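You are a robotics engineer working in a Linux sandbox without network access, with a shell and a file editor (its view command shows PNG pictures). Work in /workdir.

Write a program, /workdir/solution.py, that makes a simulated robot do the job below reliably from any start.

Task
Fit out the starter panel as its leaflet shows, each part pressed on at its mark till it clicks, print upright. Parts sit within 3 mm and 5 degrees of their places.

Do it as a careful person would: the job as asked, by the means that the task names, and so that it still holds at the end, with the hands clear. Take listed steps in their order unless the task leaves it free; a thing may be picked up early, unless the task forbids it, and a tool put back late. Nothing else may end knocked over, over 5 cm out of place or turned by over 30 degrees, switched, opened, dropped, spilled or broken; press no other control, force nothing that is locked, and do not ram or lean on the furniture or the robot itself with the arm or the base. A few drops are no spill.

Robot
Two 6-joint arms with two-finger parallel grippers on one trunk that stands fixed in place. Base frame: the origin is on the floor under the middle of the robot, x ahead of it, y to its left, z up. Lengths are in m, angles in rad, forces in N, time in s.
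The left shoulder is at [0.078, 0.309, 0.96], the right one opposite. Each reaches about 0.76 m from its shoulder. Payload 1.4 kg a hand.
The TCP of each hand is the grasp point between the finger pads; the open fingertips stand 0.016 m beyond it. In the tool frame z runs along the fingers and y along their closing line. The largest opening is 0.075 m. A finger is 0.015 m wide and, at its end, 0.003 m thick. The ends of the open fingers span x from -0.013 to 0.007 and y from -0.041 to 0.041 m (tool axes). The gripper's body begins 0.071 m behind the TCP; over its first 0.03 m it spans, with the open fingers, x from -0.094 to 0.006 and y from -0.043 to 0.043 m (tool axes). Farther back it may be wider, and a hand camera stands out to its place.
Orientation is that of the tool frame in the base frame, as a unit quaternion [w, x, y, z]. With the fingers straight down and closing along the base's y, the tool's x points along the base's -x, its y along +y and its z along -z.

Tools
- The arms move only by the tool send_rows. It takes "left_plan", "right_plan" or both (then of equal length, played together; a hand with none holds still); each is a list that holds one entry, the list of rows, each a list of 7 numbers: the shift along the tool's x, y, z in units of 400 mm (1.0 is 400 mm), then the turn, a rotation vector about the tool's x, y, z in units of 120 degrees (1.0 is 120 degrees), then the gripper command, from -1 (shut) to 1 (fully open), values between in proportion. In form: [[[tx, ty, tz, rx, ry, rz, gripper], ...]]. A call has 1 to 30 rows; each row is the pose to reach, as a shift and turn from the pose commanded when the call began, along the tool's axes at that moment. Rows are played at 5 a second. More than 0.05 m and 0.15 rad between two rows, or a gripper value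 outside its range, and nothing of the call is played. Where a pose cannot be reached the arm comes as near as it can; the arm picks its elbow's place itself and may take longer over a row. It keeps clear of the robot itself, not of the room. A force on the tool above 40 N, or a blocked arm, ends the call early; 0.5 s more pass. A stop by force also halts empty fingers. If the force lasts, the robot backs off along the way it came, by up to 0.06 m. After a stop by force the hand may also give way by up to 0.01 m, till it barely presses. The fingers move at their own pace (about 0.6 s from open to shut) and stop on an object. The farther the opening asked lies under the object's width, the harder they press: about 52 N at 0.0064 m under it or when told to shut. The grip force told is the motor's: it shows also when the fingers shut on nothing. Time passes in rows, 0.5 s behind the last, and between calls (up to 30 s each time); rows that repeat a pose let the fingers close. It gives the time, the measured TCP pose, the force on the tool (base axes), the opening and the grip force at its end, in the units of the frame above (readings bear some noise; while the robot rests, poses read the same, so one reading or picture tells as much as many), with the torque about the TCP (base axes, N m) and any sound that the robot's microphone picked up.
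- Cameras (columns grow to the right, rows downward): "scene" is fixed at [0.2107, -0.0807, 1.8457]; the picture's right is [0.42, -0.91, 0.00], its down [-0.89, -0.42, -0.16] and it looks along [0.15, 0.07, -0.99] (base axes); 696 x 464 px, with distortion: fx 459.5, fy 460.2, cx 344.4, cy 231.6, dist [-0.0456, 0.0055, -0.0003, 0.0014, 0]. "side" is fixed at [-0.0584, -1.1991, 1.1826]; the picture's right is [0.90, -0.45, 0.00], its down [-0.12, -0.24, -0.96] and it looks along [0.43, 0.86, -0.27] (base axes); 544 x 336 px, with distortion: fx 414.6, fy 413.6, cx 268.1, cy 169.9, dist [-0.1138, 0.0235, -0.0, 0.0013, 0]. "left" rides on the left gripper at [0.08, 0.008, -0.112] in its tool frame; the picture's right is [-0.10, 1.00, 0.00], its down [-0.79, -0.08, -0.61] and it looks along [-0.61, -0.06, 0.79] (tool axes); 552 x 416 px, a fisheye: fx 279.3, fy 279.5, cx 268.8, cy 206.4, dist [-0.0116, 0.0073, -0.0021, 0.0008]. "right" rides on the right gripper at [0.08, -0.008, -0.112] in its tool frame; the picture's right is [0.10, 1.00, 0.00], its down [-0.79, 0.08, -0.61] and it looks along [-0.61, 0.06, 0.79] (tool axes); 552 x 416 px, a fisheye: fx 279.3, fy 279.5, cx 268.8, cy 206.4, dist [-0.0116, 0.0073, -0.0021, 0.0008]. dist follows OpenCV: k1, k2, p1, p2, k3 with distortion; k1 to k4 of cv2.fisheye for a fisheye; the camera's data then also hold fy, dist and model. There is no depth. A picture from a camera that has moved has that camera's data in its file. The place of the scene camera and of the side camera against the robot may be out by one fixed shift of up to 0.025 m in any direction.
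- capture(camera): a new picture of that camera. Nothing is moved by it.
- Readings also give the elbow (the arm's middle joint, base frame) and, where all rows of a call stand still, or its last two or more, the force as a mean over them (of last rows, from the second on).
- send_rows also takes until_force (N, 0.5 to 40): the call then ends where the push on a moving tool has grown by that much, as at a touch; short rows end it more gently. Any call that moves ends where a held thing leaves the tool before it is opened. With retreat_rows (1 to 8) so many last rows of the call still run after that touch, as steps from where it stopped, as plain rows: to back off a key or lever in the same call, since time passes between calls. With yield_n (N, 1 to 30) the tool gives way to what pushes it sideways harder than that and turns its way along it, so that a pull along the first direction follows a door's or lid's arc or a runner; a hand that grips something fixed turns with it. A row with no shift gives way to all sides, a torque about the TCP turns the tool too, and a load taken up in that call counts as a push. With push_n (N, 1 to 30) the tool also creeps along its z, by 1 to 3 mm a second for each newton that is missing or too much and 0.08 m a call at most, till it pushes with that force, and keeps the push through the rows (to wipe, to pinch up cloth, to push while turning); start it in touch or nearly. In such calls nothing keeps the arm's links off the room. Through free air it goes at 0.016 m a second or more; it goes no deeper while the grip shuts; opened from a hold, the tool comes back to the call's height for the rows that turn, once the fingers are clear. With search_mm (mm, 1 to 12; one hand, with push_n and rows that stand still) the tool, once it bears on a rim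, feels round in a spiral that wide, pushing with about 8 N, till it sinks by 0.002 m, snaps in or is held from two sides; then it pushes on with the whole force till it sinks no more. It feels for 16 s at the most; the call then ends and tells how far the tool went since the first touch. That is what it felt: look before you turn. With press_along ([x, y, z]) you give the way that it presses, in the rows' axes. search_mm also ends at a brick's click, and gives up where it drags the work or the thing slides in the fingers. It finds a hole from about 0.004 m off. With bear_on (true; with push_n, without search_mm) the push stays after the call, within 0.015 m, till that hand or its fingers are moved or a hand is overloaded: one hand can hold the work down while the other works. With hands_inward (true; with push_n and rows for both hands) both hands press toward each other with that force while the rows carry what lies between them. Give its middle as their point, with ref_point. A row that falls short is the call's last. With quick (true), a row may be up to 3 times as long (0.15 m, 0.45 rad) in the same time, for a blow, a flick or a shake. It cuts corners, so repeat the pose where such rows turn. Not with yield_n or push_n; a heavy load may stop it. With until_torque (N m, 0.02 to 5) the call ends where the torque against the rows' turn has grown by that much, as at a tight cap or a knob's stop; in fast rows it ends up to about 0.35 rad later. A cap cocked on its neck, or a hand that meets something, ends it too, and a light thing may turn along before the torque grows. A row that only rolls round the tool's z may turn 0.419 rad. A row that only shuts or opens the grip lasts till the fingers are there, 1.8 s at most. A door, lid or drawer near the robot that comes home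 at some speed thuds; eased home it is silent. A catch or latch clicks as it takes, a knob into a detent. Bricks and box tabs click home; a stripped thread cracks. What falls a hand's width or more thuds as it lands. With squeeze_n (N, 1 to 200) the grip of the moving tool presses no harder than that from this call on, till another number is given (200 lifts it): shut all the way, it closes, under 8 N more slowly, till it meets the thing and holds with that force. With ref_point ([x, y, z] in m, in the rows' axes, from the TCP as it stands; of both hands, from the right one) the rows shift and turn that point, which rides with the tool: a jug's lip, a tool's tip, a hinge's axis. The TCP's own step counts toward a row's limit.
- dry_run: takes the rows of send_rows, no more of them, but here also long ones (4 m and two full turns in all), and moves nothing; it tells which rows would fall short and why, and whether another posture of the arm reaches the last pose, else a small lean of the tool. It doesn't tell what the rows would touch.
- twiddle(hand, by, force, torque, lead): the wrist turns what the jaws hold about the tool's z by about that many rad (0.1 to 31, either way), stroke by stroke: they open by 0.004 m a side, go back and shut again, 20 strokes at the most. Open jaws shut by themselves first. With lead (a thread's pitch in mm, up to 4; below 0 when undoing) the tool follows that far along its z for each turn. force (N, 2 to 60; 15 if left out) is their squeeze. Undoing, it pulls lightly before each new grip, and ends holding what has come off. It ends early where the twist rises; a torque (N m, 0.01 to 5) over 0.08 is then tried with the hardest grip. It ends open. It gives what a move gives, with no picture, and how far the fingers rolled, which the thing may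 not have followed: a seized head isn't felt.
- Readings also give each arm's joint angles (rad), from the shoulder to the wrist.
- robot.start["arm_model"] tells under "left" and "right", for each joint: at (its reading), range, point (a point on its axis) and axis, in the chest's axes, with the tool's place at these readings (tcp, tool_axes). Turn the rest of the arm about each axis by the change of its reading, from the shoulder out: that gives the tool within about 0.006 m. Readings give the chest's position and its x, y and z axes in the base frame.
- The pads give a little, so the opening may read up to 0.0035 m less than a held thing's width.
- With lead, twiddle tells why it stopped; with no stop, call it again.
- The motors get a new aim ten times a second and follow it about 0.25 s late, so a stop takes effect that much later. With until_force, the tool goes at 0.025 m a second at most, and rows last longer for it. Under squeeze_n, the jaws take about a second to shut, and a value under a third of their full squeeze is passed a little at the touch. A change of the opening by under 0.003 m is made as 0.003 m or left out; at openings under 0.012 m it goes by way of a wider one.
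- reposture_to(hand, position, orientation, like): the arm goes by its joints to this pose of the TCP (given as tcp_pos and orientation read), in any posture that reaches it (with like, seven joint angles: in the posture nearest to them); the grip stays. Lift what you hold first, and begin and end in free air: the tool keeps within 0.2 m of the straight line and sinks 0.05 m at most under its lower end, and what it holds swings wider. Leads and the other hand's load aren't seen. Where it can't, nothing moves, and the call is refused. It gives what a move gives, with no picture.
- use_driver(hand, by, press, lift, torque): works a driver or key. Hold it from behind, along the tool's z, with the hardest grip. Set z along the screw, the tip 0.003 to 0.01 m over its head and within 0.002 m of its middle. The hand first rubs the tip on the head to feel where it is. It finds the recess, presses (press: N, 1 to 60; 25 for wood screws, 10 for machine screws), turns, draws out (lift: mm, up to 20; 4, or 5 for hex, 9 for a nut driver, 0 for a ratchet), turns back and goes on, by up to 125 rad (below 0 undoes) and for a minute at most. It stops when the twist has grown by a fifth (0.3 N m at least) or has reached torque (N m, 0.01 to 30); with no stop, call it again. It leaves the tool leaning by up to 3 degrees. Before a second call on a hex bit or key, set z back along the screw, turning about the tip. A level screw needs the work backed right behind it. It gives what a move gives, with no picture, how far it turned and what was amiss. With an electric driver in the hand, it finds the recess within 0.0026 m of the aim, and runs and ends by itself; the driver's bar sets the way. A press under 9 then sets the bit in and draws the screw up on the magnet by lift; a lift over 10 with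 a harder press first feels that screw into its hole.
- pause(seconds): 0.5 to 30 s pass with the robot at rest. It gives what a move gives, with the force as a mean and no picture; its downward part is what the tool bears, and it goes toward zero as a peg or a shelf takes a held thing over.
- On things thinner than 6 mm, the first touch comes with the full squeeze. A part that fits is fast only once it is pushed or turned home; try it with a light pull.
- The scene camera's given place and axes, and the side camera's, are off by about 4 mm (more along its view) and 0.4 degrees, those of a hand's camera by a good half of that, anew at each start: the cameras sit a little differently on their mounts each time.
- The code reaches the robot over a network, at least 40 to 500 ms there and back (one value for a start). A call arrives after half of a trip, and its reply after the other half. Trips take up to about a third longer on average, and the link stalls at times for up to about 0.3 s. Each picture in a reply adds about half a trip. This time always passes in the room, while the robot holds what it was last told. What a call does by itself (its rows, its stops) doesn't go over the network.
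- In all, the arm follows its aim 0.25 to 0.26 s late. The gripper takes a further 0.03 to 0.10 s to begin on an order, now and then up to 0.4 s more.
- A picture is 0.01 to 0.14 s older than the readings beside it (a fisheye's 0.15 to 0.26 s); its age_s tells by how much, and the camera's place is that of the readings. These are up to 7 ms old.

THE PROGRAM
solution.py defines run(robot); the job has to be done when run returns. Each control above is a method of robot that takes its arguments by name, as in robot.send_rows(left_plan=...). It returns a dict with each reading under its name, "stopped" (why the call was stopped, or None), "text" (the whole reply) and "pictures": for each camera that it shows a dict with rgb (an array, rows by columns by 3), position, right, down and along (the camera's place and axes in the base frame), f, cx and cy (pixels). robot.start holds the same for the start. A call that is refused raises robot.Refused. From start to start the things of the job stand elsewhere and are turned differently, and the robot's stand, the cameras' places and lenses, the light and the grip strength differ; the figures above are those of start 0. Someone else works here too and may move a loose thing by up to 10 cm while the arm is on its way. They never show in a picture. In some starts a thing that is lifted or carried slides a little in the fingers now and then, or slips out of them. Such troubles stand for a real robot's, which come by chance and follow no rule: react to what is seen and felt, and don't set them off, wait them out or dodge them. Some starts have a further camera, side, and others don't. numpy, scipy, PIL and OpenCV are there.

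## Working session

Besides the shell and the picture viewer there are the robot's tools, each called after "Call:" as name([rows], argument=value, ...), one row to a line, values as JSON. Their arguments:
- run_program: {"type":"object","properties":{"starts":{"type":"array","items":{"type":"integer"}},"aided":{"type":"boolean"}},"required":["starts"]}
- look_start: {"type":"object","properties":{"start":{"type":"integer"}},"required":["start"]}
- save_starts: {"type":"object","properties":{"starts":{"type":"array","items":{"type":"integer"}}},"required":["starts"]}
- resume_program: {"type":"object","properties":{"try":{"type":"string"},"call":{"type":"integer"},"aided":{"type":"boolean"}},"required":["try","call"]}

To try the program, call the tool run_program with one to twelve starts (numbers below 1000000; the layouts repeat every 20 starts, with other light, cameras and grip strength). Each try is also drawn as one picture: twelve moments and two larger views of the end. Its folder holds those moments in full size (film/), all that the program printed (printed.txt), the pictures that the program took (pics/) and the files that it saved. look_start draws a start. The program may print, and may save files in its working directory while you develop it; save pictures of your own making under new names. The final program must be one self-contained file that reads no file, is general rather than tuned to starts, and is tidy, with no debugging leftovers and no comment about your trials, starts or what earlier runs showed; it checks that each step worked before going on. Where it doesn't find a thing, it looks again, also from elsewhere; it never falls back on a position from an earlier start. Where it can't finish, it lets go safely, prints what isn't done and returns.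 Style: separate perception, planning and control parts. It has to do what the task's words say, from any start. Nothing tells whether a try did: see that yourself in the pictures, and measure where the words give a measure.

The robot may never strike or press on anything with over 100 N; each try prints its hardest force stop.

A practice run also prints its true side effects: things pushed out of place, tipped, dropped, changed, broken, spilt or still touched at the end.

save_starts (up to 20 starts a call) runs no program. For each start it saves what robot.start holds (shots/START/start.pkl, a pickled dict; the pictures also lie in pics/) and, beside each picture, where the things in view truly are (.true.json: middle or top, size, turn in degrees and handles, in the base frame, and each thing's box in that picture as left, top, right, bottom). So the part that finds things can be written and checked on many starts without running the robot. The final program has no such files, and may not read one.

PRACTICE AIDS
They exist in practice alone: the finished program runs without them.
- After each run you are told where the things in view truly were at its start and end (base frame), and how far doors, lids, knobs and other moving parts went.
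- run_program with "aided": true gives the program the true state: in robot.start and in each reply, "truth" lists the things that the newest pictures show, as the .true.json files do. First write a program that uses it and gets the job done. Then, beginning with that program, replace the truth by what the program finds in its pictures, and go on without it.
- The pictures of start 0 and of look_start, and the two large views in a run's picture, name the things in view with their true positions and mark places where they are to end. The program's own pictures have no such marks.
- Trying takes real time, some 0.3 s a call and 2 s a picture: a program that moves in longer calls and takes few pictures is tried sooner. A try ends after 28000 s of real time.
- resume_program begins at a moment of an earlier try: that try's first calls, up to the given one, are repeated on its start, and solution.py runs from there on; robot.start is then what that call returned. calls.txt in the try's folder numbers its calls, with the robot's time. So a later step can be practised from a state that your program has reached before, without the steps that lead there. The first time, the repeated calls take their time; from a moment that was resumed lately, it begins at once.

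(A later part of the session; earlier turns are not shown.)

```bash
cd /workdir && cat src/a_geometry.py src/b_shapes.py src/c_kit.py src/d_robot.py
```

```text
import collections
import contextlib
import copy
import functools
import itertools
import re

import cv2
import numpy as np
from scipy.spatial.transform import Rotation

MM = 0.001
HANDS = ("left", "right")
X, Y, Z = np.eye(3)


# =============================================================================
# Geometry.  Poses are 4 x 4 matrices; a twist is (shift, rotation vector).
# =============================================================================

def turn(vector):
    return cv2.Rodrigues(np.asarray(vector, float))[0]


def about(axis, degrees):
    return turn(np.asarray(axis) * np.radians(degrees))


def rotvec(R):
    return Rotation.from_matrix(R).as_rotvec()


def pose(R=np.eye(3), p=(0, 0, 0)):
    T = np.eye(4)
    T[:3, :3], T[:3, 3] = R, p
    return T


def shift(p):
    return pose(p=p)


def inverse(T):
    return pose(T[:3, :3].T, -T[:3, :3].T @ T[:3, 3])


def apply(T, points):
    return np.asarray(points) @ T[:3, :3].T + T[:3, 3]


def from_twist(twist):
    return pose(turn(twist[3:]), twist[:3])


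def to_twist(T):
    return np.r_[T[:3, 3], rotvec(T[:3, :3])]


def apart(A, B):
    """Distance (m) and angle (degrees) between two poses."""
    twist = to_twist(inverse(A) @ B)
    return np.linalg.norm(twist[:3]), np.degrees(np.linalg.norm(twist[3:]))


def unit(v):
    return v / (np.linalg.norm(v, axis=-1, keepdims=True) + 1e-12)


# =============================================================================
# Models.  Things are unions of coloured boxes, given in millimetres.
# =============================================================================

PAINTS = {
    "wood": (162, 119, 72), "table": (122, 116, 97), "steel": (185, 172, 153), "duct": (135, 127, 113),
    "white": (200, 182, 152), "light": (180, 164, 139), "grey": (150, 138, 120), "slate": (85, 77, 65),
    "black": (58, 52, 44), "ink": (40, 36, 31), "navy": (55, 80, 105), "blue": (58, 78, 120),
    "green": (72, 126, 65), "orange": (184, 92, 25), "red": (150, 55, 40), "yellow": (195, 165, 59),
    "slot": (12, 11, 10), "paper": (215, 196, 168), "unknown": (110, 105, 100),
}
PAINT = {name: index for index, name in enumerate(PAINTS)}
PAINT_RGB = np.array(list(PAINTS.values()), float)
CORNER_SIGNS = np.array(list(itertools.product((0, 1), repeat=3)))


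def box(paint, x, y, z):
    """A box from three spans; a single number is a width centred on zero."""
    spans = [(-s / 2, s / 2) if np.isscalar(s) else sorted(s) for s in (x, y, z)]
    return PAINT[paint], np.array(spans, float).T * MM


def around(middle, width):
    return middle - width / 2, middle + width / 2


class Shape:
    """Solid boxes, flush patches of other paint on them, and thin printed lines."""

    def __init__(self, solids, patches=(), lines=(), spacing=3 * MM):
        boxes = list(solids) + list(patches)
        self.solids = len(solids)
        self.paint = np.array([b[0] for b in boxes])
        proud = 2e-7 * np.arange(len(boxes))[:, None]
        self.lo = np.array([b[1][0] for b in boxes]) - proud
        self.hi = np.array([b[1][1] for b in boxes]) + proud
        self.low, self.high = self.lo.min(0), self.hi.max(0)
        self.middle, self.size = (self.low + self.high) / 2, self.high - self.low
        self.radius = np.linalg.norm(self.size) / 2
        self.corners = np.vstack([np.where(CORNER_SIGNS, hi, lo)
                                  for lo, hi in zip(self.lo[:self.solids], self.hi[:self.solids])])
        self._sample_edges(lines, spacing)

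    def paint_at(self, points):
        """The paint at each point, -1 in the air."""
        found = np.full(len(points), -1)
        for paint, lo, hi in zip(self.paint, self.lo, self.hi):
            found[((points > lo) & (points < hi)).all(1)] = paint
        return found

    def _sample_edges(self, lines, spacing):
        points, axes = [], []
        for (lo, hi), axis in itertools.product(zip(self.lo, self.hi), range(3)):
            count = int(round((hi[axis] - lo[axis]) / spacing))
            for signs in CORNER_SIGNS[CORNER_SIGNS[:, axis] == 0]:
                along = np.tile(np.where(signs, hi, lo), (count, 1))
                along[:, axis] += (np.arange(count) + 0.5) / max(count, 1) * (hi[axis] - lo[axis])
                points.append(along)
                axes += [axis] * count
        points, axes = np.vstack(points), np.array(axes)
        u, v = (0.1 * MM * np.eye(3)[(axes + k) % 3] for k in (1, 2))
        a, b, c, d = (self.paint_at(points + offset) for offset in (u + v, u - v, -u - v, v - u))
        exposed = np.min([a, b, c, d], 0) < 0
        seam = ((a == b) & (c == d)) | ((a == d) & (b == c))
        keep = np.flatnonzero(exposed & ~seam & (np.max([a, b, c, d], 0) != PAINT["unknown"]))
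        keep = keep[np.sort(np.unique((points[keep] / (0.3 * MM)).round(), axis=0, return_index=True)[1])]
        points, tangents = [points[keep]], [np.eye(3)[axes[keep]]]
        for start, end in np.reshape(lines, (-1, 2, 3)) * MM:
            count = int(round(np.linalg.norm(end - start) / spacing))
            points.append(start + (np.arange(count)[:, None] + 0.5) / count * (end - start))
            tangents.append(np.tile(unit(end - start), (count, 1)))
        self.edge_points, self.edge_tangents = np.vstack(points), np.vstack(tangents)
        self.edge_printed = np.arange(len(self.edge_points)) >= len(keep)

    def cast(self, origin, rays, solids_only=False):
        """First hit of each ray: its distance in ray lengths (inf for none) and the box."""
        count = self.solids if solids_only else len(self.lo)
        origin = np.broadcast_to(origin, rays.shape).astype(np.float32)
        slope = (1 / np.where(rays == 0, 1e-12, rays)).astype(np.float32)
        lo, hi = self.lo[:count].astype(np.float32), self.hi[:count].astype(np.float32)
        enter, leave = np.float32(0), np.float32(np.inf)
        for k in range(3):
            a = (lo[:, k, None] - origin[:, k]) * slope[:, k]
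            b = (hi[:, k, None] - origin[:, k]) * slope[:, k]
            enter, leave = np.maximum(enter, np.minimum(a, b)), np.minimum(leave, np.maximum(a, b))
        enter[enter >= leave] = np.inf
        return enter.min(0), enter.argmin(0)

    def distance(self, points):
        """Signed distance of points (any leading dimensions) from the solid."""
        nearest = np.inf
        x, y, z = np.moveaxis(points, -1, 0)
        for lo, hi in zip(self.lo[:self.solids], self.hi[:self.solids]):
            a, b, c = (np.abs(v - (p + q) / 2) - (q - p) / 2 for v, p, q in zip((x, y, z), lo, hi))
            outside = np.sqrt(np.maximum(a, 0) ** 2 + np.maximum(b, 0) ** 2 + np.maximum(c, 0) ** 2)
            nearest = np.minimum(nearest, outside + np.minimum(np.maximum(np.maximum(a, b), c), 0))
        return nearest


class Body:
    """A shape at a pose in the world."""

    def __init__(self, shape, T):
        self.shape, self.T = shape, T

    @property
    def middle(self):
        return apply(self.T, self.shape.middle)

    @property
    def corners(self):
        return apply(self.T, self.shape.corners)

    def distance(self, points):
        return self.shape.distance(apply(inverse(self.T), points))


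def cast(bodies, origin, rays, solids_only=False):
    """First hit of unit rays from one origin: distance, paint and index of the body (-1 for none)."""
    depth = np.full(len(rays), np.inf)
    paint, owner = np.full((2, len(rays)), -1)
    for index, body in enumerate(bodies):
        to_middle = body.middle - origin
        near = np.flatnonzero(to_middle @ to_middle - (rays @ to_middle) ** 2 < body.shape.radius ** 2)
        if len(near):
            hit, which = body.shape.cast(apply(inverse(body.T), origin), rays[near] @ body.T[:3, :3], solids_only)
            first = hit < depth[near]
            near = near[first]
            depth[near], paint[near], owner[near] = hit[first], body.shape.paint[which[first]], index
    return depth, paint, owner


# =============================================================================
# The kit.  The world frame is the panel's: the origin in the middle of the plate's
# face, x to the right along the rails, y towards the leaflet, z up.  A part's frame
# is the same when it sits upright, with the origin under its middle.
# =============================================================================

RAIL_Y, RAIL_SEAT, FIXED_STOP = 72, 0.4, (-94.4, -84.8)
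BOARD_Z, TABLE_Z = -7.8 * MM, -16.8 * MM
SIDES = (-1, 1)


class Kind:
    """A kind of part; a symmetric one has no print and is the same when turned half round about its z."""

    def __init__(self, name, solids, patches=(), words=()):
        self.name, self.shape, self.symmetric = name, Shape(solids, patches), not words
        self.printed = Shape(solids, list(patches) + list(words))
        self.weight = 12500 * sum(np.diff(bounds, axis=0).prod() for _, bounds in solids)


class Part(Body):
    """One part.  `facing` sums up the evidence that its pose has the print the right way round, `fumbled` lists
    the tool poses (in its frame) of holds that came to nothing, and `visited` the poses it has been taken from."""

    def __init__(self, kind, T):
        super().__init__(kind.shape, T)
        self.kind, self.facing, self.seated, self.fumbled, self.visited = kind, 0.0, False, [], []

    @property
    def print_known(self):
        return self.kind.symmetric or self.facing > 2


def rail_body(paint, width, length, height):
    """A housing on two feet that straddle the rail."""
    return [box(paint, width, length, (6.5, height))] + [
        box(paint, width, (side * 18, side * length / 2), (0, 6.5)) for side in SIDES]


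def wire_holes(places, length, height, size):
    return [box("ink", around(x, size), (side * length / 2, side * (length / 2 - 1)), around(height, size))
            for x in places for side in SIDES]


def breaker(name, poles, toggle):
    width = 17.65 * len(poles)
    return Kind(name,
                rail_body("white", width, 80, 46) + [
                    box("white", width, 44.6, (46, 67.2)), box(toggle, width - 5.3, (-14.9, -7.3), (67.2, 73.8))],
                wire_holes(poles, 80, 34.5, 7.5) + [box("black", around(x, 10), (-17, 0.9), (66, 67.2)) for x in poles],
                [box("grey", 13, (12.5, 16), (66, 67.2))])


def terminal(paint, label):
    return Kind(paint + " terminal", rail_body(paint, 11.8, 49.8, 35.8) + [box(paint, 11.8, 17.8, (35.8, 42.1))],
                [box(label, 9.6, 12.6, (41, 42.1))])


WIDE_BREAKER = breaker("wide breaker", (-17.7, 0, 17.7), "red")
NARROW_BREAKER = breaker("narrow breaker", (0,), "black")
TIMER = Kind("timer",
             rail_body("navy", 21.8, 80, 45.8) + [
                 box("navy", 21.8, 44.6, (45.8, 66.9)), box("white", 13.5, around(7.5, 13), (66.9, 70.2))],
             wire_holes((-5, 5), 80, 36, 6), [box("grey", 17, (-14.5, -10), (66, 66.9))])
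CONTACTOR = Kind("contactor",
                 rail_body("black", 44.8, 76, 29.9) + [
                     box("light", 44.8, 76, (29.9, 53.9)), box("light", 44.8, 45.9, (53.9, 74)),
                     box("blue", 24, 17.5, (74, 78.8))],
                 wire_holes((-16.6, -5.5, 5.5, 16.6), 76, 43, 6),
                 [box("slate", around(x, 7), (16, 20.3), (73, 74)) for x in (-15.4, -5.1, 5.1, 15.4)]
                 + [box("slate", x, (-18.8, -14.3), (73, 74)) for x in ((-16, 4), (6, 9), (11.3, 15.8))])
OVERLOAD = Kind("overload relay",
                rail_body("slate", 44.8, 72, 47.7) + [
                    box("light", 44.8, 42, (47.7, 70)), box("blue", around(-11, 12), around(3, 12), (70, 72.8)),
                    box("red", around(6.7, 7), around(7.6, 7), (70, 72.8)),
                    box("blue", around(15.4, 7), around(7.6, 7), (70, 72.8))],
                words=[box("slate", 33, (-14.5, -10.5), (69, 70))])
SOCKET = Kind("relay socket", rail_body("black", 26.9, 58, 19.8) + [box("black", 26.9, 32, (19.8, 29.9))],
              [box("slot", around(side * 6.5, 2.6), 21, (29, 29.9)) for side in SIDES])
CONTACT_BLOCK = Kind("contact block", [box("black", 43.9, 46, (0, 23.8)), box("black", 43.9, 19.8, (23.8, 32.3))],
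                     [box("white", 35, 12.7, (31, 32.3))])
RELAY = Kind("orange relay", [box("orange", 20.4, 26.6, (9.9, 41)), box("black", 20.4, 26.6, (6.2, 9.9))] + [
    box("unknown", around(side * 6.2, 1), 20, (0, 6.2)) for side in SIDES])
GREY_TERMINAL, BLUE_TERMINAL = terminal("grey", "white"), terminal("blue", "white")
GREEN_TERMINAL = terminal("green", "yellow")
END_STOP = Kind("end stop", rail_body("black", 9.5, 47.8, 32.4), [box("light", 4.6, 4.6, (32, 32.4))])
COVER = Kind("duct cover", [box("duct", 190, 29.6, (8.4, 10))] + [
    box("duct", 190, (side * 12.8, side * 14.8), (0, 8.4)) for side in SIDES])


# A step of the leaflet: the part's kind and place, the height over that place at which it meets the rim of
# what it goes on, and the earlier step whose part that is, if any.
Step = collections.namedtuple("Step", "kind seat rim base")


def rail_steps(y, *places):
    return [Step(kind, shift(np.array([x, y, RAIL_SEAT]) * MM), 6.9 * MM, None) for kind, x in places]


def step_on(base_kind, kind, height, rim):
    base = next(step for step in STEPS if step.kind is base_kind)
    return Step(kind, base.seat @ shift(height * MM * Z), rim * MM, base)


STEPS = rail_steps(RAIL_Y, (WIDE_BREAKER, -57.8), (NARROW_BREAKER, -22.0), (NARROW_BREAKER, -3.8), (TIMER, 16.7),
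                   (SOCKET, 41.8), (END_STOP, 60.7))
STEPS += rail_steps(-RAIL_Y, (CONTACTOR, -61.8), (OVERLOAD, -16.2), (GREY_TERMINAL, 12.9), (GREY_TERMINAL, 25.5),
                    (GREY_TERMINAL, 38.1), (BLUE_TERMINAL, 50.7), (GREEN_TERMINAL, 63.3), (END_STOP, 74.6))
STEPS += [step_on(CONTACTOR, CONTACT_BLOCK, 74, 4.8), step_on(SOCKET, RELAY, 23.8, 6.1),
          Step(COVER, shift(21.6 * MM * Z), 8.4 * MM, None)]

MARKS = {1: (-84.1, -31.1, -13.0, 5.3, 28.0, 55.6, 65.6), -1: (-84.0, -38.9, 6.7, 19.4, 31.9, 44.5, 57.2, 69.6, 79.7)}


def panel_shape():
    """The plate with its printed marks, two rails with their fixed stops, and the toothed duct."""
    solids = [box("steel", 219, 251.2, (-3, 0)), box("unknown", 207, 239, (-30, -0.5)), box("slate", 190, 24.6, (0, 1.5))]
    patches, lines = [], []
    for side in SIDES:
        y, marks = side * RAIL_Y, MARKS[side]
        solids += [box("steel", 200, around(y, 26.4), (0, 0.9)), box("black", FIXED_STOP, around(y, 47.5), (1, 33.2)),
                   box("slate", 190, (side * 11, side * 12.3), (0, 6.5)),
                   box("unknown", 190, (side * 11, side * 12.3), (6.5, 30))]
        patches += [box("ink", around(-62.1 + 25 * k, 13.7), around(y, 5), (0.5, 0.9)) for k in range(6)]
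        for edge in SIDES:
            solids += [box("steel", 200, (y + edge * 12.4, y + edge * 13.2), (0, 6.3)),
                       box("steel", 200, (y + edge * 12.4, y + edge * 17.3), (6.3, 7.3))]
            lines += [((marks[0], y + edge * 41.7, 0), (marks[-1], y + edge * 41.7, 0))]
            lines += [((x, y + edge * 20, 0), (x, y + edge * 40, 0)) for x in marks]
    return Shape(solids, patches, lines, spacing=5 * MM)


PANEL = Body(panel_shape(), pose())
BOARD = Body(Shape([box("wood", 740, (-195, 135), (-16.8, -7.8))], spacing=12 * MM), pose())
TABLE = Body(Shape([box("table", 3000, 3000, (-60, -16.8))], spacing=1), pose())
LEAFLET = Shape([box("paper", 420, (0, 2), (0, 297)), box("unknown", 330, (2, 110), (0, 200))], spacing=12 * MM)
HALF_TURN = pose(about(Z, 180))
ATTITUDES = [np.eye(3)] + [about(axis, angle) for axis in (Y, X) for angle in (90, -90)] + [about(X, 180)]


# =============================================================================
# The robot's kinematics and hull, in its own base frame.  All take batches.
# =============================================================================

JOINT_LOW = np.array([-2.583, -1.536, 0.5, -1.536, 0.035, -2.059])
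JOINT_HIGH = np.array([3.019, 2.059, 2.9, 1.536, 3.107, 2.059])
JOINT_STIFFNESS = np.array([80.0, 80, 80, 10, 10, 10])
PARKED = np.array([-0.6, 0.05, 1.6, 1.3, 1.57, 0.0])
FULL_GAP = 0.075
SHOULDER_BEAM = Shape([box("black", (-80, 160), 900, (830, 885))], spacing=1)


def spin(axis, angles):
    """Rotations about the x (0), y (1) or z (2) axis."""
    R = np.zeros(np.shape(angles) + (3, 3))
    a, b = (axis + 1) % 3, (axis + 2) % 3
    R[..., axis, axis] = 1
    R[..., a, a] = R[..., b, b] = np.cos(angles)
    R[..., b, a] = np.sin(angles)
    R[..., a, b] = -R[..., b, a]
    return R


class Kinematics:
    """A yaw joint, three pitch joints, a side swing and a roll."""

    OFFSET, UPPER_ARM, FOREARM, FOREARM_BEND, WRIST = 0.02, 0.264, 0.25224, 0.24017, 0.074
    TCP = np.array([0.044, 0, 0.1664])

    def __init__(self, hand):
        self.sign = 1 if hand == "right" else -1
        self.foot = np.array([0.06, -0.3 * self.sign, 0.96])

    def chain(self, q):
        """The tool's pose, and a point on the axis and the axis of each joint."""
        q = np.moveaxis(np.asarray(q, float), -1, 0)
        yaw = spin(2, self.sign * q[0])
        shoulder = self.foot + self.OFFSET * yaw[..., 0]
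        elbow = shoulder + self.UPPER_ARM * (yaw @ spin(1, q[1]))[..., 2]
        wrist = elbow + self.FOREARM * (yaw @ spin(1, q[1] + q[2] - self.FOREARM_BEND))[..., 2]
        pitched = yaw @ spin(1, q[1] + q[2] + q[3])
        swing = wrist + self.WRIST * pitched[..., 2]
        R = pitched @ spin(0, self.sign * (q[4] - np.pi / 2)) @ spin(2, self.sign * q[5])
        T = np.zeros(R.shape[:-2] + (4, 4))
        T[..., :3, :3], T[..., :3, 3], T[..., 3, 3] = R, swing + R @ self.TCP, 1
        points = np.stack([self.foot + 0 * shoulder, shoulder, elbow, wrist, swing, swing], -2)
        axes = np.stack([self.sign * yaw[..., 2]] + [yaw[..., 1]] * 3
                        + [self.sign * pitched[..., 0], self.sign * R[..., 2]], -2)
        return T, points, axes

    def forward(self, q):
        return self.chain(q)[0]

    def backward(self, T):
        """Joint angles for tool poses; they lie outside the joints' ranges where a pose is out of reach."""
        R = T[..., :3, :3]
        x, y, z = np.moveaxis(T[..., :3, 3] - R @ self.TCP - self.foot, -1, 0)
        yaw = np.arctan2(y, x)
        R = spin(2, -yaw) @ R
        pitch = np.arctan2(R[..., 0, 2], R[..., 2, 2]) % (2 * np.pi)
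        swing = np.arcsin(np.clip(-R[..., 1, 2], -1, 1))
        roll = np.arctan2(R[..., 1, 0], R[..., 1, 1])
        out, up = np.hypot(x, y) - self.OFFSET - self.WRIST * np.sin(pitch), z - self.WRIST * np.cos(pitch)
        a, b = self.UPPER_ARM, self.FOREARM
        bend = np.arccos(np.clip((out ** 2 + up ** 2 - a ** 2 - b ** 2) / (2 * a * b), -1, 1))
        lean = np.arctan2(out, up) - np.arctan2(b * np.sin(bend), a + b * np.cos(bend))
        elbow = bend + self.FOREARM_BEND
        return np.stack([self.sign * yaw, lean, elbow, pitch - lean - elbow,
                         np.pi / 2 + self.sign * swing, self.sign * roll], -1)

    def jacobian(self, q, point):
        """Velocity of a point (given in the tool frame) and the tool's spin, for each joint."""
        T, points, axes = self.chain(q)
        lever = (T[..., :3, :3] @ point + T[..., :3, 3])[..., None, :] - points
        return np.swapaxes(np.concatenate([np.cross(axes, lever), axes], -1), -1, -2)

    def refine(self, q, tcp, elbow):
        """The angles near q that put the TCP and the elbow at these places."""
        T, points, axes = self.chain(q)
        slopes = np.r_[self.jacobian(q, np.zeros(3))[:3], np.cross(axes, points[2] - points).T * (np.arange(6) < 2)]
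        error = np.r_[tcp - T[:3, 3], elbow - points[2]]
        return q + np.clip(np.linalg.solve(slopes.T @ slopes + 0.02 * np.eye(6), slopes.T @ error), -0.0015, 0.0015)

    def weight_torques(self, q):
        """Roughly the torque (N m) that the arm's own weight puts on each joint."""
        T, points, axes = self.chain(q)
        hand = T[..., :3, :3] @ (-0.044, 0, -0.09) + T[..., :3, 3]
        torques = 0
        for place, weight, joints in ((hand, 10, 6), (points[..., 3, :], 13, 3), (points[..., 2, :], 12, 2)):
            torques = torques - weight * np.cross(axes, place[..., None, :] - points)[..., 2] * (np.arange(6) < joints)
        return torques

    def link_spheres(self, q):
        """Centres and radii of spheres round the wrist and the forearm."""
        _, points, axes = self.chain(q)
        elbow, wrist, swing = (points[..., k, :] for k in (2, 3, 4))
        centres = [swing - 0.04 * self.sign * axes[..., 4, :], wrist, 0.75 * wrist + 0.25 * elbow, (wrist + elbow) / 2]
        return np.stack(centres, -2), np.array([0.04, 0.045, 0.045, 0.045])


def joint_slack(q):
    """How far (rad) the joints are from the nearest end of their ranges; the roll, which needs less, counts thrice."""
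    return (np.minimum(q - JOINT_LOW, JOINT_HIGH - q) * (1, 1, 1, 1, 1, 3)).min(-1)


# A finger in sections, from its tip up: tool z, its span in tool x and its thickness (mm); and its convex hull.
FINGER_SECTIONS = np.array([(16, -5, 6, 3), (-11, -31, 6, 6.4), (-32, -52, 6, 15.5), (-46, -94, 6, 22), (-64, -94, 6, 24)])
FINGER_HULL = np.array([(16, -6, 7, 3), (-46, -94, 7, 20), (-64, -94, 7, 24)])


def finger_section(z):
    return [np.interp(-z, -FINGER_HULL[:, 0], FINGER_HULL[:, k]) for k in (1, 2, 3)]


def finger_corners(side, gap):
    """The corners of each stretch of one finger, in the tool frame."""
    rings = np.array([[(x, side * (gap / MM / 2 + y), z) for x in (back, front) for y in (0, thickness)]
                      for z, back, front, thickness in FINGER_SECTIONS]) * MM
    return [np.vstack(pair) for pair in zip(rings, rings[1:])]


def hand_spheres():
    """Spheres that fill the shut hand: centres, radii, and the finger (-1, 1, or 0 for none) each moves with."""
    spheres = [(x, y, -74, 13, 0) for x in (-83, -57, -31, -5) for y in (-33, -11, 11, 33)]
    spheres += [(-44, 0, z, 34, 0) for z in (-110, -138, -166)] + [(84, 0, -117, 22, 0), (35, 0, -112, 10, 0)]
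    for z in (14.5, 9, 2, -6, -15, -26, -38, -53):
        back, front, thickness = finger_section(z)
        radius = thickness / 2
        count = int(np.ceil((front - back - thickness) / max(7, 1.3 * radius))) + 1
        spheres += [(x, side * radius, z, radius, side)
                    for x in np.linspace(back + 1.4 * radius, front - radius, count) for side in SIDES]
    spheres = np.array(spheres, float)
    return spheres[:, :3] * MM, spheres[:, 3] * MM, spheres[:, 4]


HAND_CENTRES, HAND_RADII, HAND_SIDES = hand_spheres()
FINGER_EDGES = np.array([(x * MM, side, z * MM) for z in range(16, -46, -4) for x in finger_section(z)[:2] for side in SIDES])
```

```bash
cd /workdir && cat src/g_scene.py src/h_planning.py
```

```text
# =============================================================================
# Perception: what is known to be where
# =============================================================================

WHOLE_TABLE = np.array([(-0.53, -0.27), (0.53, 0.29)])
UNSURVEYED = Body(Shape([box("unknown", 1100, 560, (-17, 85))], spacing=1), pose())
LEAFLET_ROOM = Body(Shape([box("unknown", 700, (0, 250), (-30, 310))], spacing=1), pose(about(X, -30), (0, 0.13, 0)))


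class Scene:
    """The parts and the leaflet, as the pictures so far show them."""

    KNOCK = np.diag([6 * MM] * 3 + [0.012] * 3) ** 2

    def __init__(self):
        self.parts, self.leaflet = [], None

    @property
    def loose(self):
        return [part for part in self.parts if not part.seated]

    @property
    def fitted(self):
        return [part for part in self.parts if part.seated]

    @property
    def missing(self):
        """One kind for each part whose place isn't known."""
        wanted = collections.Counter(step.kind for step in STEPS)
        return list((wanted - collections.Counter(part.kind for part in self.parts)).elements())

    def obstacles(self, *without):
        return [PANEL, self.leaflet or LEAFLET_ROOM] + [part for part in self.parts if part not in without]

    def backdrop(self, *without):
        return [PANEL, BOARD, TABLE] + [part for part in self.parts if part not in without]

    def register(self, view, doubt):
        """Correct a view's pose by the panel and the board in it; gives the fit, and whether it holds."""
        for covariance, least in ((doubt, 0.42), (doubt + self.KNOCK, 0.52)):
            fit = Fit([view], [PANEL, BOARD], [TABLE] + self.parts, view.T, covariance)
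            view.match = fit.match
            if fit.match > least:
                view.T = inverse(fit.G) @ view.T
                break
        view.cast = colour_cast(view, self.backdrop())
        return fit, fit.match > least

    def confirm(self, views, part, doubt=1.0):
        """Whether views show a part about where it is thought to be; if so, its pose is brought up to date.
        Its paint counts for little, since the hand may shade it."""
        trial, farther = copy.copy(part), copy.copy(part)
        merit = verify(views, trial, self.backdrop(part), doubt, 0.15)
        if merit < 0.62 and not part.seated:
            other = verify(views, farther, self.backdrop(part), 3 * doubt, 0.15) - 0.06
            merit, trial = (other, farther) if other > merit else (merit, trial)
        note("      confirm", part.kind.name, "%.2f" % merit, "moved %.1f %.1f" % tuple(np.array(apart(part.T @ shift(part.shape.middle), trial.T @ shift(part.shape.middle))) * (1000, 1)))
        if merit > 0.4:
            part.T = trial.T
            orient(best_views(views, part, 6), part, nearby(part, self.backdrop()))
        return merit > 0.4

    def shown(self, view, part):
        """The share of a part that lies in a view and isn't behind other things."""
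        rays = unit(0.7 * part.corners + 0.3 * part.middle - view.eye)
        return (view.sees(part.corners) & (cast([part] + self.backdrop(part), view.eye, rays, True)[2] == 0)).mean()

    def plain_in(self, view, part):
        """Whether a view is near enough to a part, and free enough of other things, to tell if it is there."""
        return vantage(view, part.middle) > 4 and self.shown(view, part) > 0.8

    def strays(self, view, point):
        """The loose parts near a point that a view ought to show and doesn't."""
        return [part for part in self.loose if part.distance(point) < 0.18 and self.plain_in(view, part)
                and verify([view], copy.copy(part), self.backdrop(part), 1.0, 0.15) < 0.27]

    def track_load(self, view, tool, part):
        """Fit a held part, which may have slid between the pads, most likely downwards; tells whether it shows there."""
        others, pad = nearby(part, self.backdrop()), tool @ shift(PAD)
        ways = np.pad([np.cross(LINE_OF_SIGHT, Y), LINE_OF_SIGHT, tool[2, :3] * (1, 0, 1)], ((0, 0), (0, 3))).T * MM
        fits = [Fit([view], [part], others, pad, (ways * np.square(slides)) @ ways.T + np.diag([0, 0.6 * MM, 0, 0.012, swing, 0.012]) ** 2)
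                for *slides, swing in ((1.2, 0.5, 0, 0.012), (1.2, 0.5, 6, 0.012), (8, 4, 6, 0.25))]
        fit = fits[np.argmax([fit.match - handicap for fit, handicap in zip(fits, (0, 0.05, 0.2))])]
        note("      load", ["%.2f" % f.match for f in fits], fit.twist * 1000)
        if fit.match > 0.3:
            part.T = fit.G @ part.T
        return fit.match > 0.3

    def revise(self, views, area, least=0.58):
        """Forget the loose parts that new views don't bear out, and search an area for the missing ones: first as
        parts are laid out, then as they may have fallen, for which the views have to bear them out that well."""
        for part in self.loose:
            if sum(self.plain_in(view, part) for view in views) >= 2 and not self.confirm(views, part):
                self.parts.remove(part)
        for search in [(min(least, 0.47), usual_attitudes)] * 2 + [(least, lambda kind: ATTITUDES, (0, 0.008, 0.015, 0.038))]:
            if self.missing:
                self.parts += find_parts(views, self.missing, self.backdrop() + [self.leaflet] * bool(self.leaflet), *area, *search)

    def leave_behind(self, change):
        """The board has moved, so that all that isn't on it seems to have moved by this change."""
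        for body in self.loose + [self.leaflet] * bool(self.leaflet):
            if overhang(body.middle).max() > 0:
                body.T = change @ body.T


# =============================================================================
# Planning: room for the hand, ways through the air, viewpoints and grasps
# =============================================================================

PAD = np.array([0.5, 0, 10]) * MM
PAD_POINTS = np.array([(x, 0, z) for z in (15, 12, 9, 6, 3, 0) for x in np.linspace(max(z - 19, -10), 5, 4)]) * MM
HAND_MARGINS = HAND_RADII + 0.04 * np.maximum(np.linalg.norm(HAND_CENTRES - PAD, axis=1) - 0.01, 0)
BEAM_MARGINS = HAND_RADII + np.where(HAND_CENTRES[:, 0] > 0.02, 5 * MM, 15 * MM)
HAND_CAMERA = np.array([0.08, 0, -0.112])
LINE_OF_SIGHT = unit(PAD - HAND_CAMERA)


def carry(T, points):
    """Points of a frame as the world sees them, for a batch of that frame's poses."""
    return points @ np.swapaxes(T[..., :3, :3], -1, -2) + T[..., None, :3, 3]


def hand_centres(tools, gaps):
    return carry(tools, HAND_CENTRES + np.multiply.outer(gaps, HAND_SIDES[:, None] * Y / 2))


def finger_edges(tools, gaps):
    """Points along the edges of the fingers' inner faces."""
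    return carry(tools, FINGER_EDGES * (1, 0, 1) + np.multiply.outer(gaps, FINGER_EDGES * Y / 2))


def room(centres, radii, bodies, enough=0.03):
    """For each set of spheres, the least distance to the bodies, counted up to `enough`."""
    least = np.full(centres.shape[:-1], enough)
    points, radii, flat = centres.reshape(-1, 3), np.broadcast_to(radii, least.shape).ravel(), least.reshape(-1)
    bottoms = points[:, 2] - radii - enough
    for body in bodies:
        corners = body.corners
        low, high = corners.min(0), corners.max(0)
        near = np.flatnonzero(bottoms < high[2])
        for k in (0, 1):
            near = near[np.abs(points[near, k] - (low[k] + high[k]) / 2) - radii[near] < enough + (high[k] - low[k]) / 2]
        if len(near):
            flat[near] = np.minimum(flat[near], body.distance(points[near]) - radii[near])
    return least.min(-1)


class Space:
    """What one arm has to keep clear of."""

    def __init__(self, calibration, obstacles):
        self.calibration, self.obstacles = calibration, obstacles

    def spheres(self, q, gaps):
        """The arm's spheres in the world, their radii, and their room from the robot's own body."""
        kinematics = self.calibration.kinematics
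        links, radii = kinematics.link_spheres(q)
        nominal = kinematics.forward(q)
        centres = np.concatenate([hand_centres(nominal, gaps), links], 1)
        own = room(centres, np.r_[BEAM_MARGINS, radii + 5 * MM], [Body(SHOULDER_BEAM, pose())])
        return carry(self.calibration.tool(q) @ np.linalg.inv(nominal), centres), np.r_[HAND_MARGINS, radii], own

    def clearance(self, q, gap, load=None):
        """Room round the arm, and round a load (a body in the tool frame), for a batch of readings."""
        centres, radii, own = self.spheres(q, gap)
        if load is not None:
            points = apply(load.T, load.shape.edge_points[::3])
            centres = np.concatenate([centres, carry(self.calibration.tool(q), points)], 1)
            radii = np.r_[radii, np.zeros(len(points))]
        return np.minimum(own + 0.01, room(centres, radii, self.obstacles + [BOARD, TABLE], 0.04))

    def raised(self, q, height):
        """Readings that have the hand higher and drawn in a little, turned as little as may be."""
        weights = np.array([1, 1, 1, 0.1, 0.1, 0.1])[:, None]
        for _ in range(3):
            jacobian = self.calibration.kinematics.jacobian(q, PAD) * weights
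            stiff = 1e-3 + 3e-4 / np.maximum(np.minimum(q - JOINT_LOW, JOINT_HIGH - q), 0.01) ** 2
            step = np.linalg.solve(jacobian.T @ jacobian + np.diag(stiff), jacobian[2] * height / 3)
            q = np.clip(q + step, JOINT_LOW + 0.05, JOINT_HIGH - 0.05)
        return q

    def route(self, start, goal, gap, load=None):
        """Waypoints of a short way with room to spare, or None."""
        def tips(q):
            return carry(self.calibration.kinematics.forward(q), np.array([PAD, (0.08, 0, -0.11), (-0.09, 0, -0.06)]))

        def shortfall(points):
            q = np.vstack([np.linspace(a, b, int(np.abs(b - a).max() / 0.04) + 2) for a, b in zip(points, points[1:])])
            away = np.linalg.norm(tips(q)[:, None] - tips(ends), axis=-1).max(-1)
            wanted = np.minimum((at_ends - 2 * MM + 0.15 * away).min(1), 0.028)
            clearance = self.clearance(q, gap, load)
            return (wanted - clearance).max(), clearance.min()

        ends = np.array([start, goal])
        at_ends = self.clearance(ends, gap, load)
        ups, downs = ([self.raised(q, height) for height in (0.03, 0.07, 0.12, 0.2)] for q in ends)
        ways = [[]] + [[q] for q in ups + downs] + [[a, b] for a in ups for b in downs]
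        random = np.random.default_rng(0)
        detours = []
        for _ in range(60):
            a, b = ups[random.integers(3)], downs[random.integers(3)]
            middle = self.raised(a + random.random(6) * (b - a) + random.normal(0, 0.3, 6), 0.05)
            detours += [[a, middle, b], [middle]]
        best = (np.inf, None)
        for group in (ways, detours):
            for way in sorted(group, key=lambda way: np.abs(np.diff([start, *way, goal], axis=0)).max(1).sum()):
                lack, least = shortfall([start, *way, goal])
                if lack <= 0:
                    return [*way, goal]
                if lack < best[0] and least > min(at_ends.min(), 0.012) - 4 * MM:
                    best = (lack, [*way, goal])
        return best[1]

    def viewpoints(self, point, distance, gap=FULL_GAP):
        """Readings from which the camera sees a point clear of the fingers, and the lines of sight."""
        sight = unit(np.array([-0.22, 0, 1]))
        T = np.tile(np.eye(4), (len(VIEW_TURNS), 1, 1))
        T[:, :3, :3] = VIEW_TURNS
        T[:, :3, 3] = point - VIEW_TURNS @ (distance * sight + self.calibration.mount[:3, 3])
        q = self.calibration.joints(T)
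        keep = np.flatnonzero(joint_slack(q) > 0.08)
        if len(keep):
            keep = keep[self.clearance(q[keep], gap) > 0.025]
        return q[keep], VIEW_TURNS[keep] @ sight


VIEW_TURNS = np.array([about(Z, heading) @ about(X, 180 - lean) @ about(Z, roll)
                       for lean in (0, 15, 30, 45) for heading in range(0, 360, 30 if lean else 360)
                       for roll in range(0, 360, 30)])


# Joints stick and then slip by at least a certain step, and end that step with some scatter.
LEAST_STEPS = np.array([1.5, 9, 8, 4, 5, 4]) * 0.001
STEP_SCATTER = np.array([1.3, 3, 4, 2.5, 1.7, 1.7]) * 0.001
JOINT_SETS = np.array(list(itertools.product((0, 1), repeat=6)))
SHOULDER, LIGHT_JOINTS = np.eye(6)[1], np.array([1, 0, 0, 1, 1, 0])
PLAIN_WEIGHTS = np.diag([1, 1, 1, 0.04, 0.04, 0.04])


def plan_nudge(jacobian, error):
    """The joint steps that best make up a small error; the fewer joints move, the less it scatters."""
    steps = np.linalg.pinv(jacobian * JOINT_SETS[:, None]) @ error * JOINT_SETS
    steps = np.sign(steps) * np.clip(np.abs(steps), LEAST_STEPS, 0.05)
    misses = ((error - steps @ jacobian.T) ** 2).sum(1) + 0.6 * JOINT_SETS @ ((STEP_SCATTER * jacobian) ** 2).sum(0)
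    return steps[misses.argmin()]


def sliding_weights(jacobian, height, levers):
    """Weights for a twist that count how far a point ends off sideways when the shoulder has made up its height."""
    weights = np.diag([1.0, 1, height, *levers])
    weights[:2, 2] = -jacobian[:2, 1] / jacobian[2, 1]
    return weights


class Grasps:
    """All the ways to pinch one kind of part: tool poses in its frame, widths, and how poor each hold is."""

    def __init__(self, shape):
        self.shape = shape
        self.lo, self.hi = shape.lo[:shape.solids], shape.hi[:shape.solids]
        volumes = (self.hi - self.lo).prod(1)
        self.balance = volumes @ (self.lo + self.hi) / 2 / volumes.sum()
        found, spacing = [], min(3 * MM, shape.size.min() / 6)
        for axis in range(3):
            first = np.roll(np.eye(3), axis - 1, 0)
            turns = np.array([about(np.eye(3)[axis], angle) @ first @ about(Z, flip)
                              for angle in np.arange(0, 360, 7.5 if axis == 1 else 15) for flip in (0, 180)])
            tried = []
            for index in np.flatnonzero(volumes > 0.22 * volumes.max()):
                unserved = turns
                for inset in (9.5 * MM, 4.5 * MM):
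                    served = np.zeros(len(unserved), bool)
                    for place in self._pad_places(index, axis, inset):
                        if len(unserved) and all(np.abs(place - other).max() > spacing for other in tried):
                            tried.append(place)
                            found.append(self._pinch(axis, place, unserved))
                            served |= np.isfinite(found[-1][2])
                    unserved = unserved[~served | (axis == 1) & (unserved[:, 2, 2] < -0.75)]
        T, width, cost = (np.concatenate(column) for column in zip(*found))
        self.T, self.width, self.cost = (column[np.isfinite(cost)] for column in (T, width, cost))

    def _pad_places(self, index, axis, inset):
        """Spots on a box's faces across an axis: in their middle, as near to each side as a fingertip gets when
        the part lies on that side, and on the rims of a narrow face, where a finger is clear of the next part."""
        low, high = self.lo[index], self.hi[index]
        spots = [[(a + b) / 2, a + inset, b - inset] + [a, b] * int(b - a < 13 * MM) for a, b in zip(low, high)]
        spots[axis] = [0]
        return map(np.array, itertools.product(*spots))

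    def _pinch(self, axis, place, turns):
        plane = [k for k in range(3) if k != axis]
        T = np.array([pose(R, place - R @ PAD) for R in turns])
        pads = carry(T, PAD_POINTS)[:, :, None, plane]
        covered = ((pads > self.lo[:, plane]) & (pads < self.hi[:, plane])).all(3)
        upper = np.where(covered, self.hi[:, axis], -1).max(2)
        lower = np.where(covered, self.lo[:, axis], 1).min(2)
        top, bottom = upper.max(1, keepdims=True), lower.min(1, keepdims=True)
        contact = ((upper > top - MM) & (lower < bottom + MM)).mean(1)
        T[:, axis, 3] = (top + bottom)[:, 0] / 2
        width = (top - bottom)[:, 0]
        clear = room(hand_centres(T, width + 16 * MM), HAND_MARGINS, [Body(self.shape, pose())], 8 * MM)
        x, _, z = np.moveaxis(carry(np.linalg.inv(T), self.shape.corners) - HAND_CAMERA, -1, 0)
        unseen = (np.abs(np.arctan2(-x, z) - 0.45) > 0.48).mean(1)
        cost = (1.5 * (1 - contact) + 15 * np.linalg.norm((place - self.balance)[plane]) + 2 * np.exp(-clear / (2 * MM))
                + 4 * unseen * (self.shape.radius > 0.08))
        return T, width, np.where((contact > 0.3) & (clear > 0.9 * MM) & (width > 5 * MM) & (width < 60 * MM), cost, np.inf)


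@functools.lru_cache(maxsize=None)
def grasps_of(kind):
    return Grasps(kind.shape)
```

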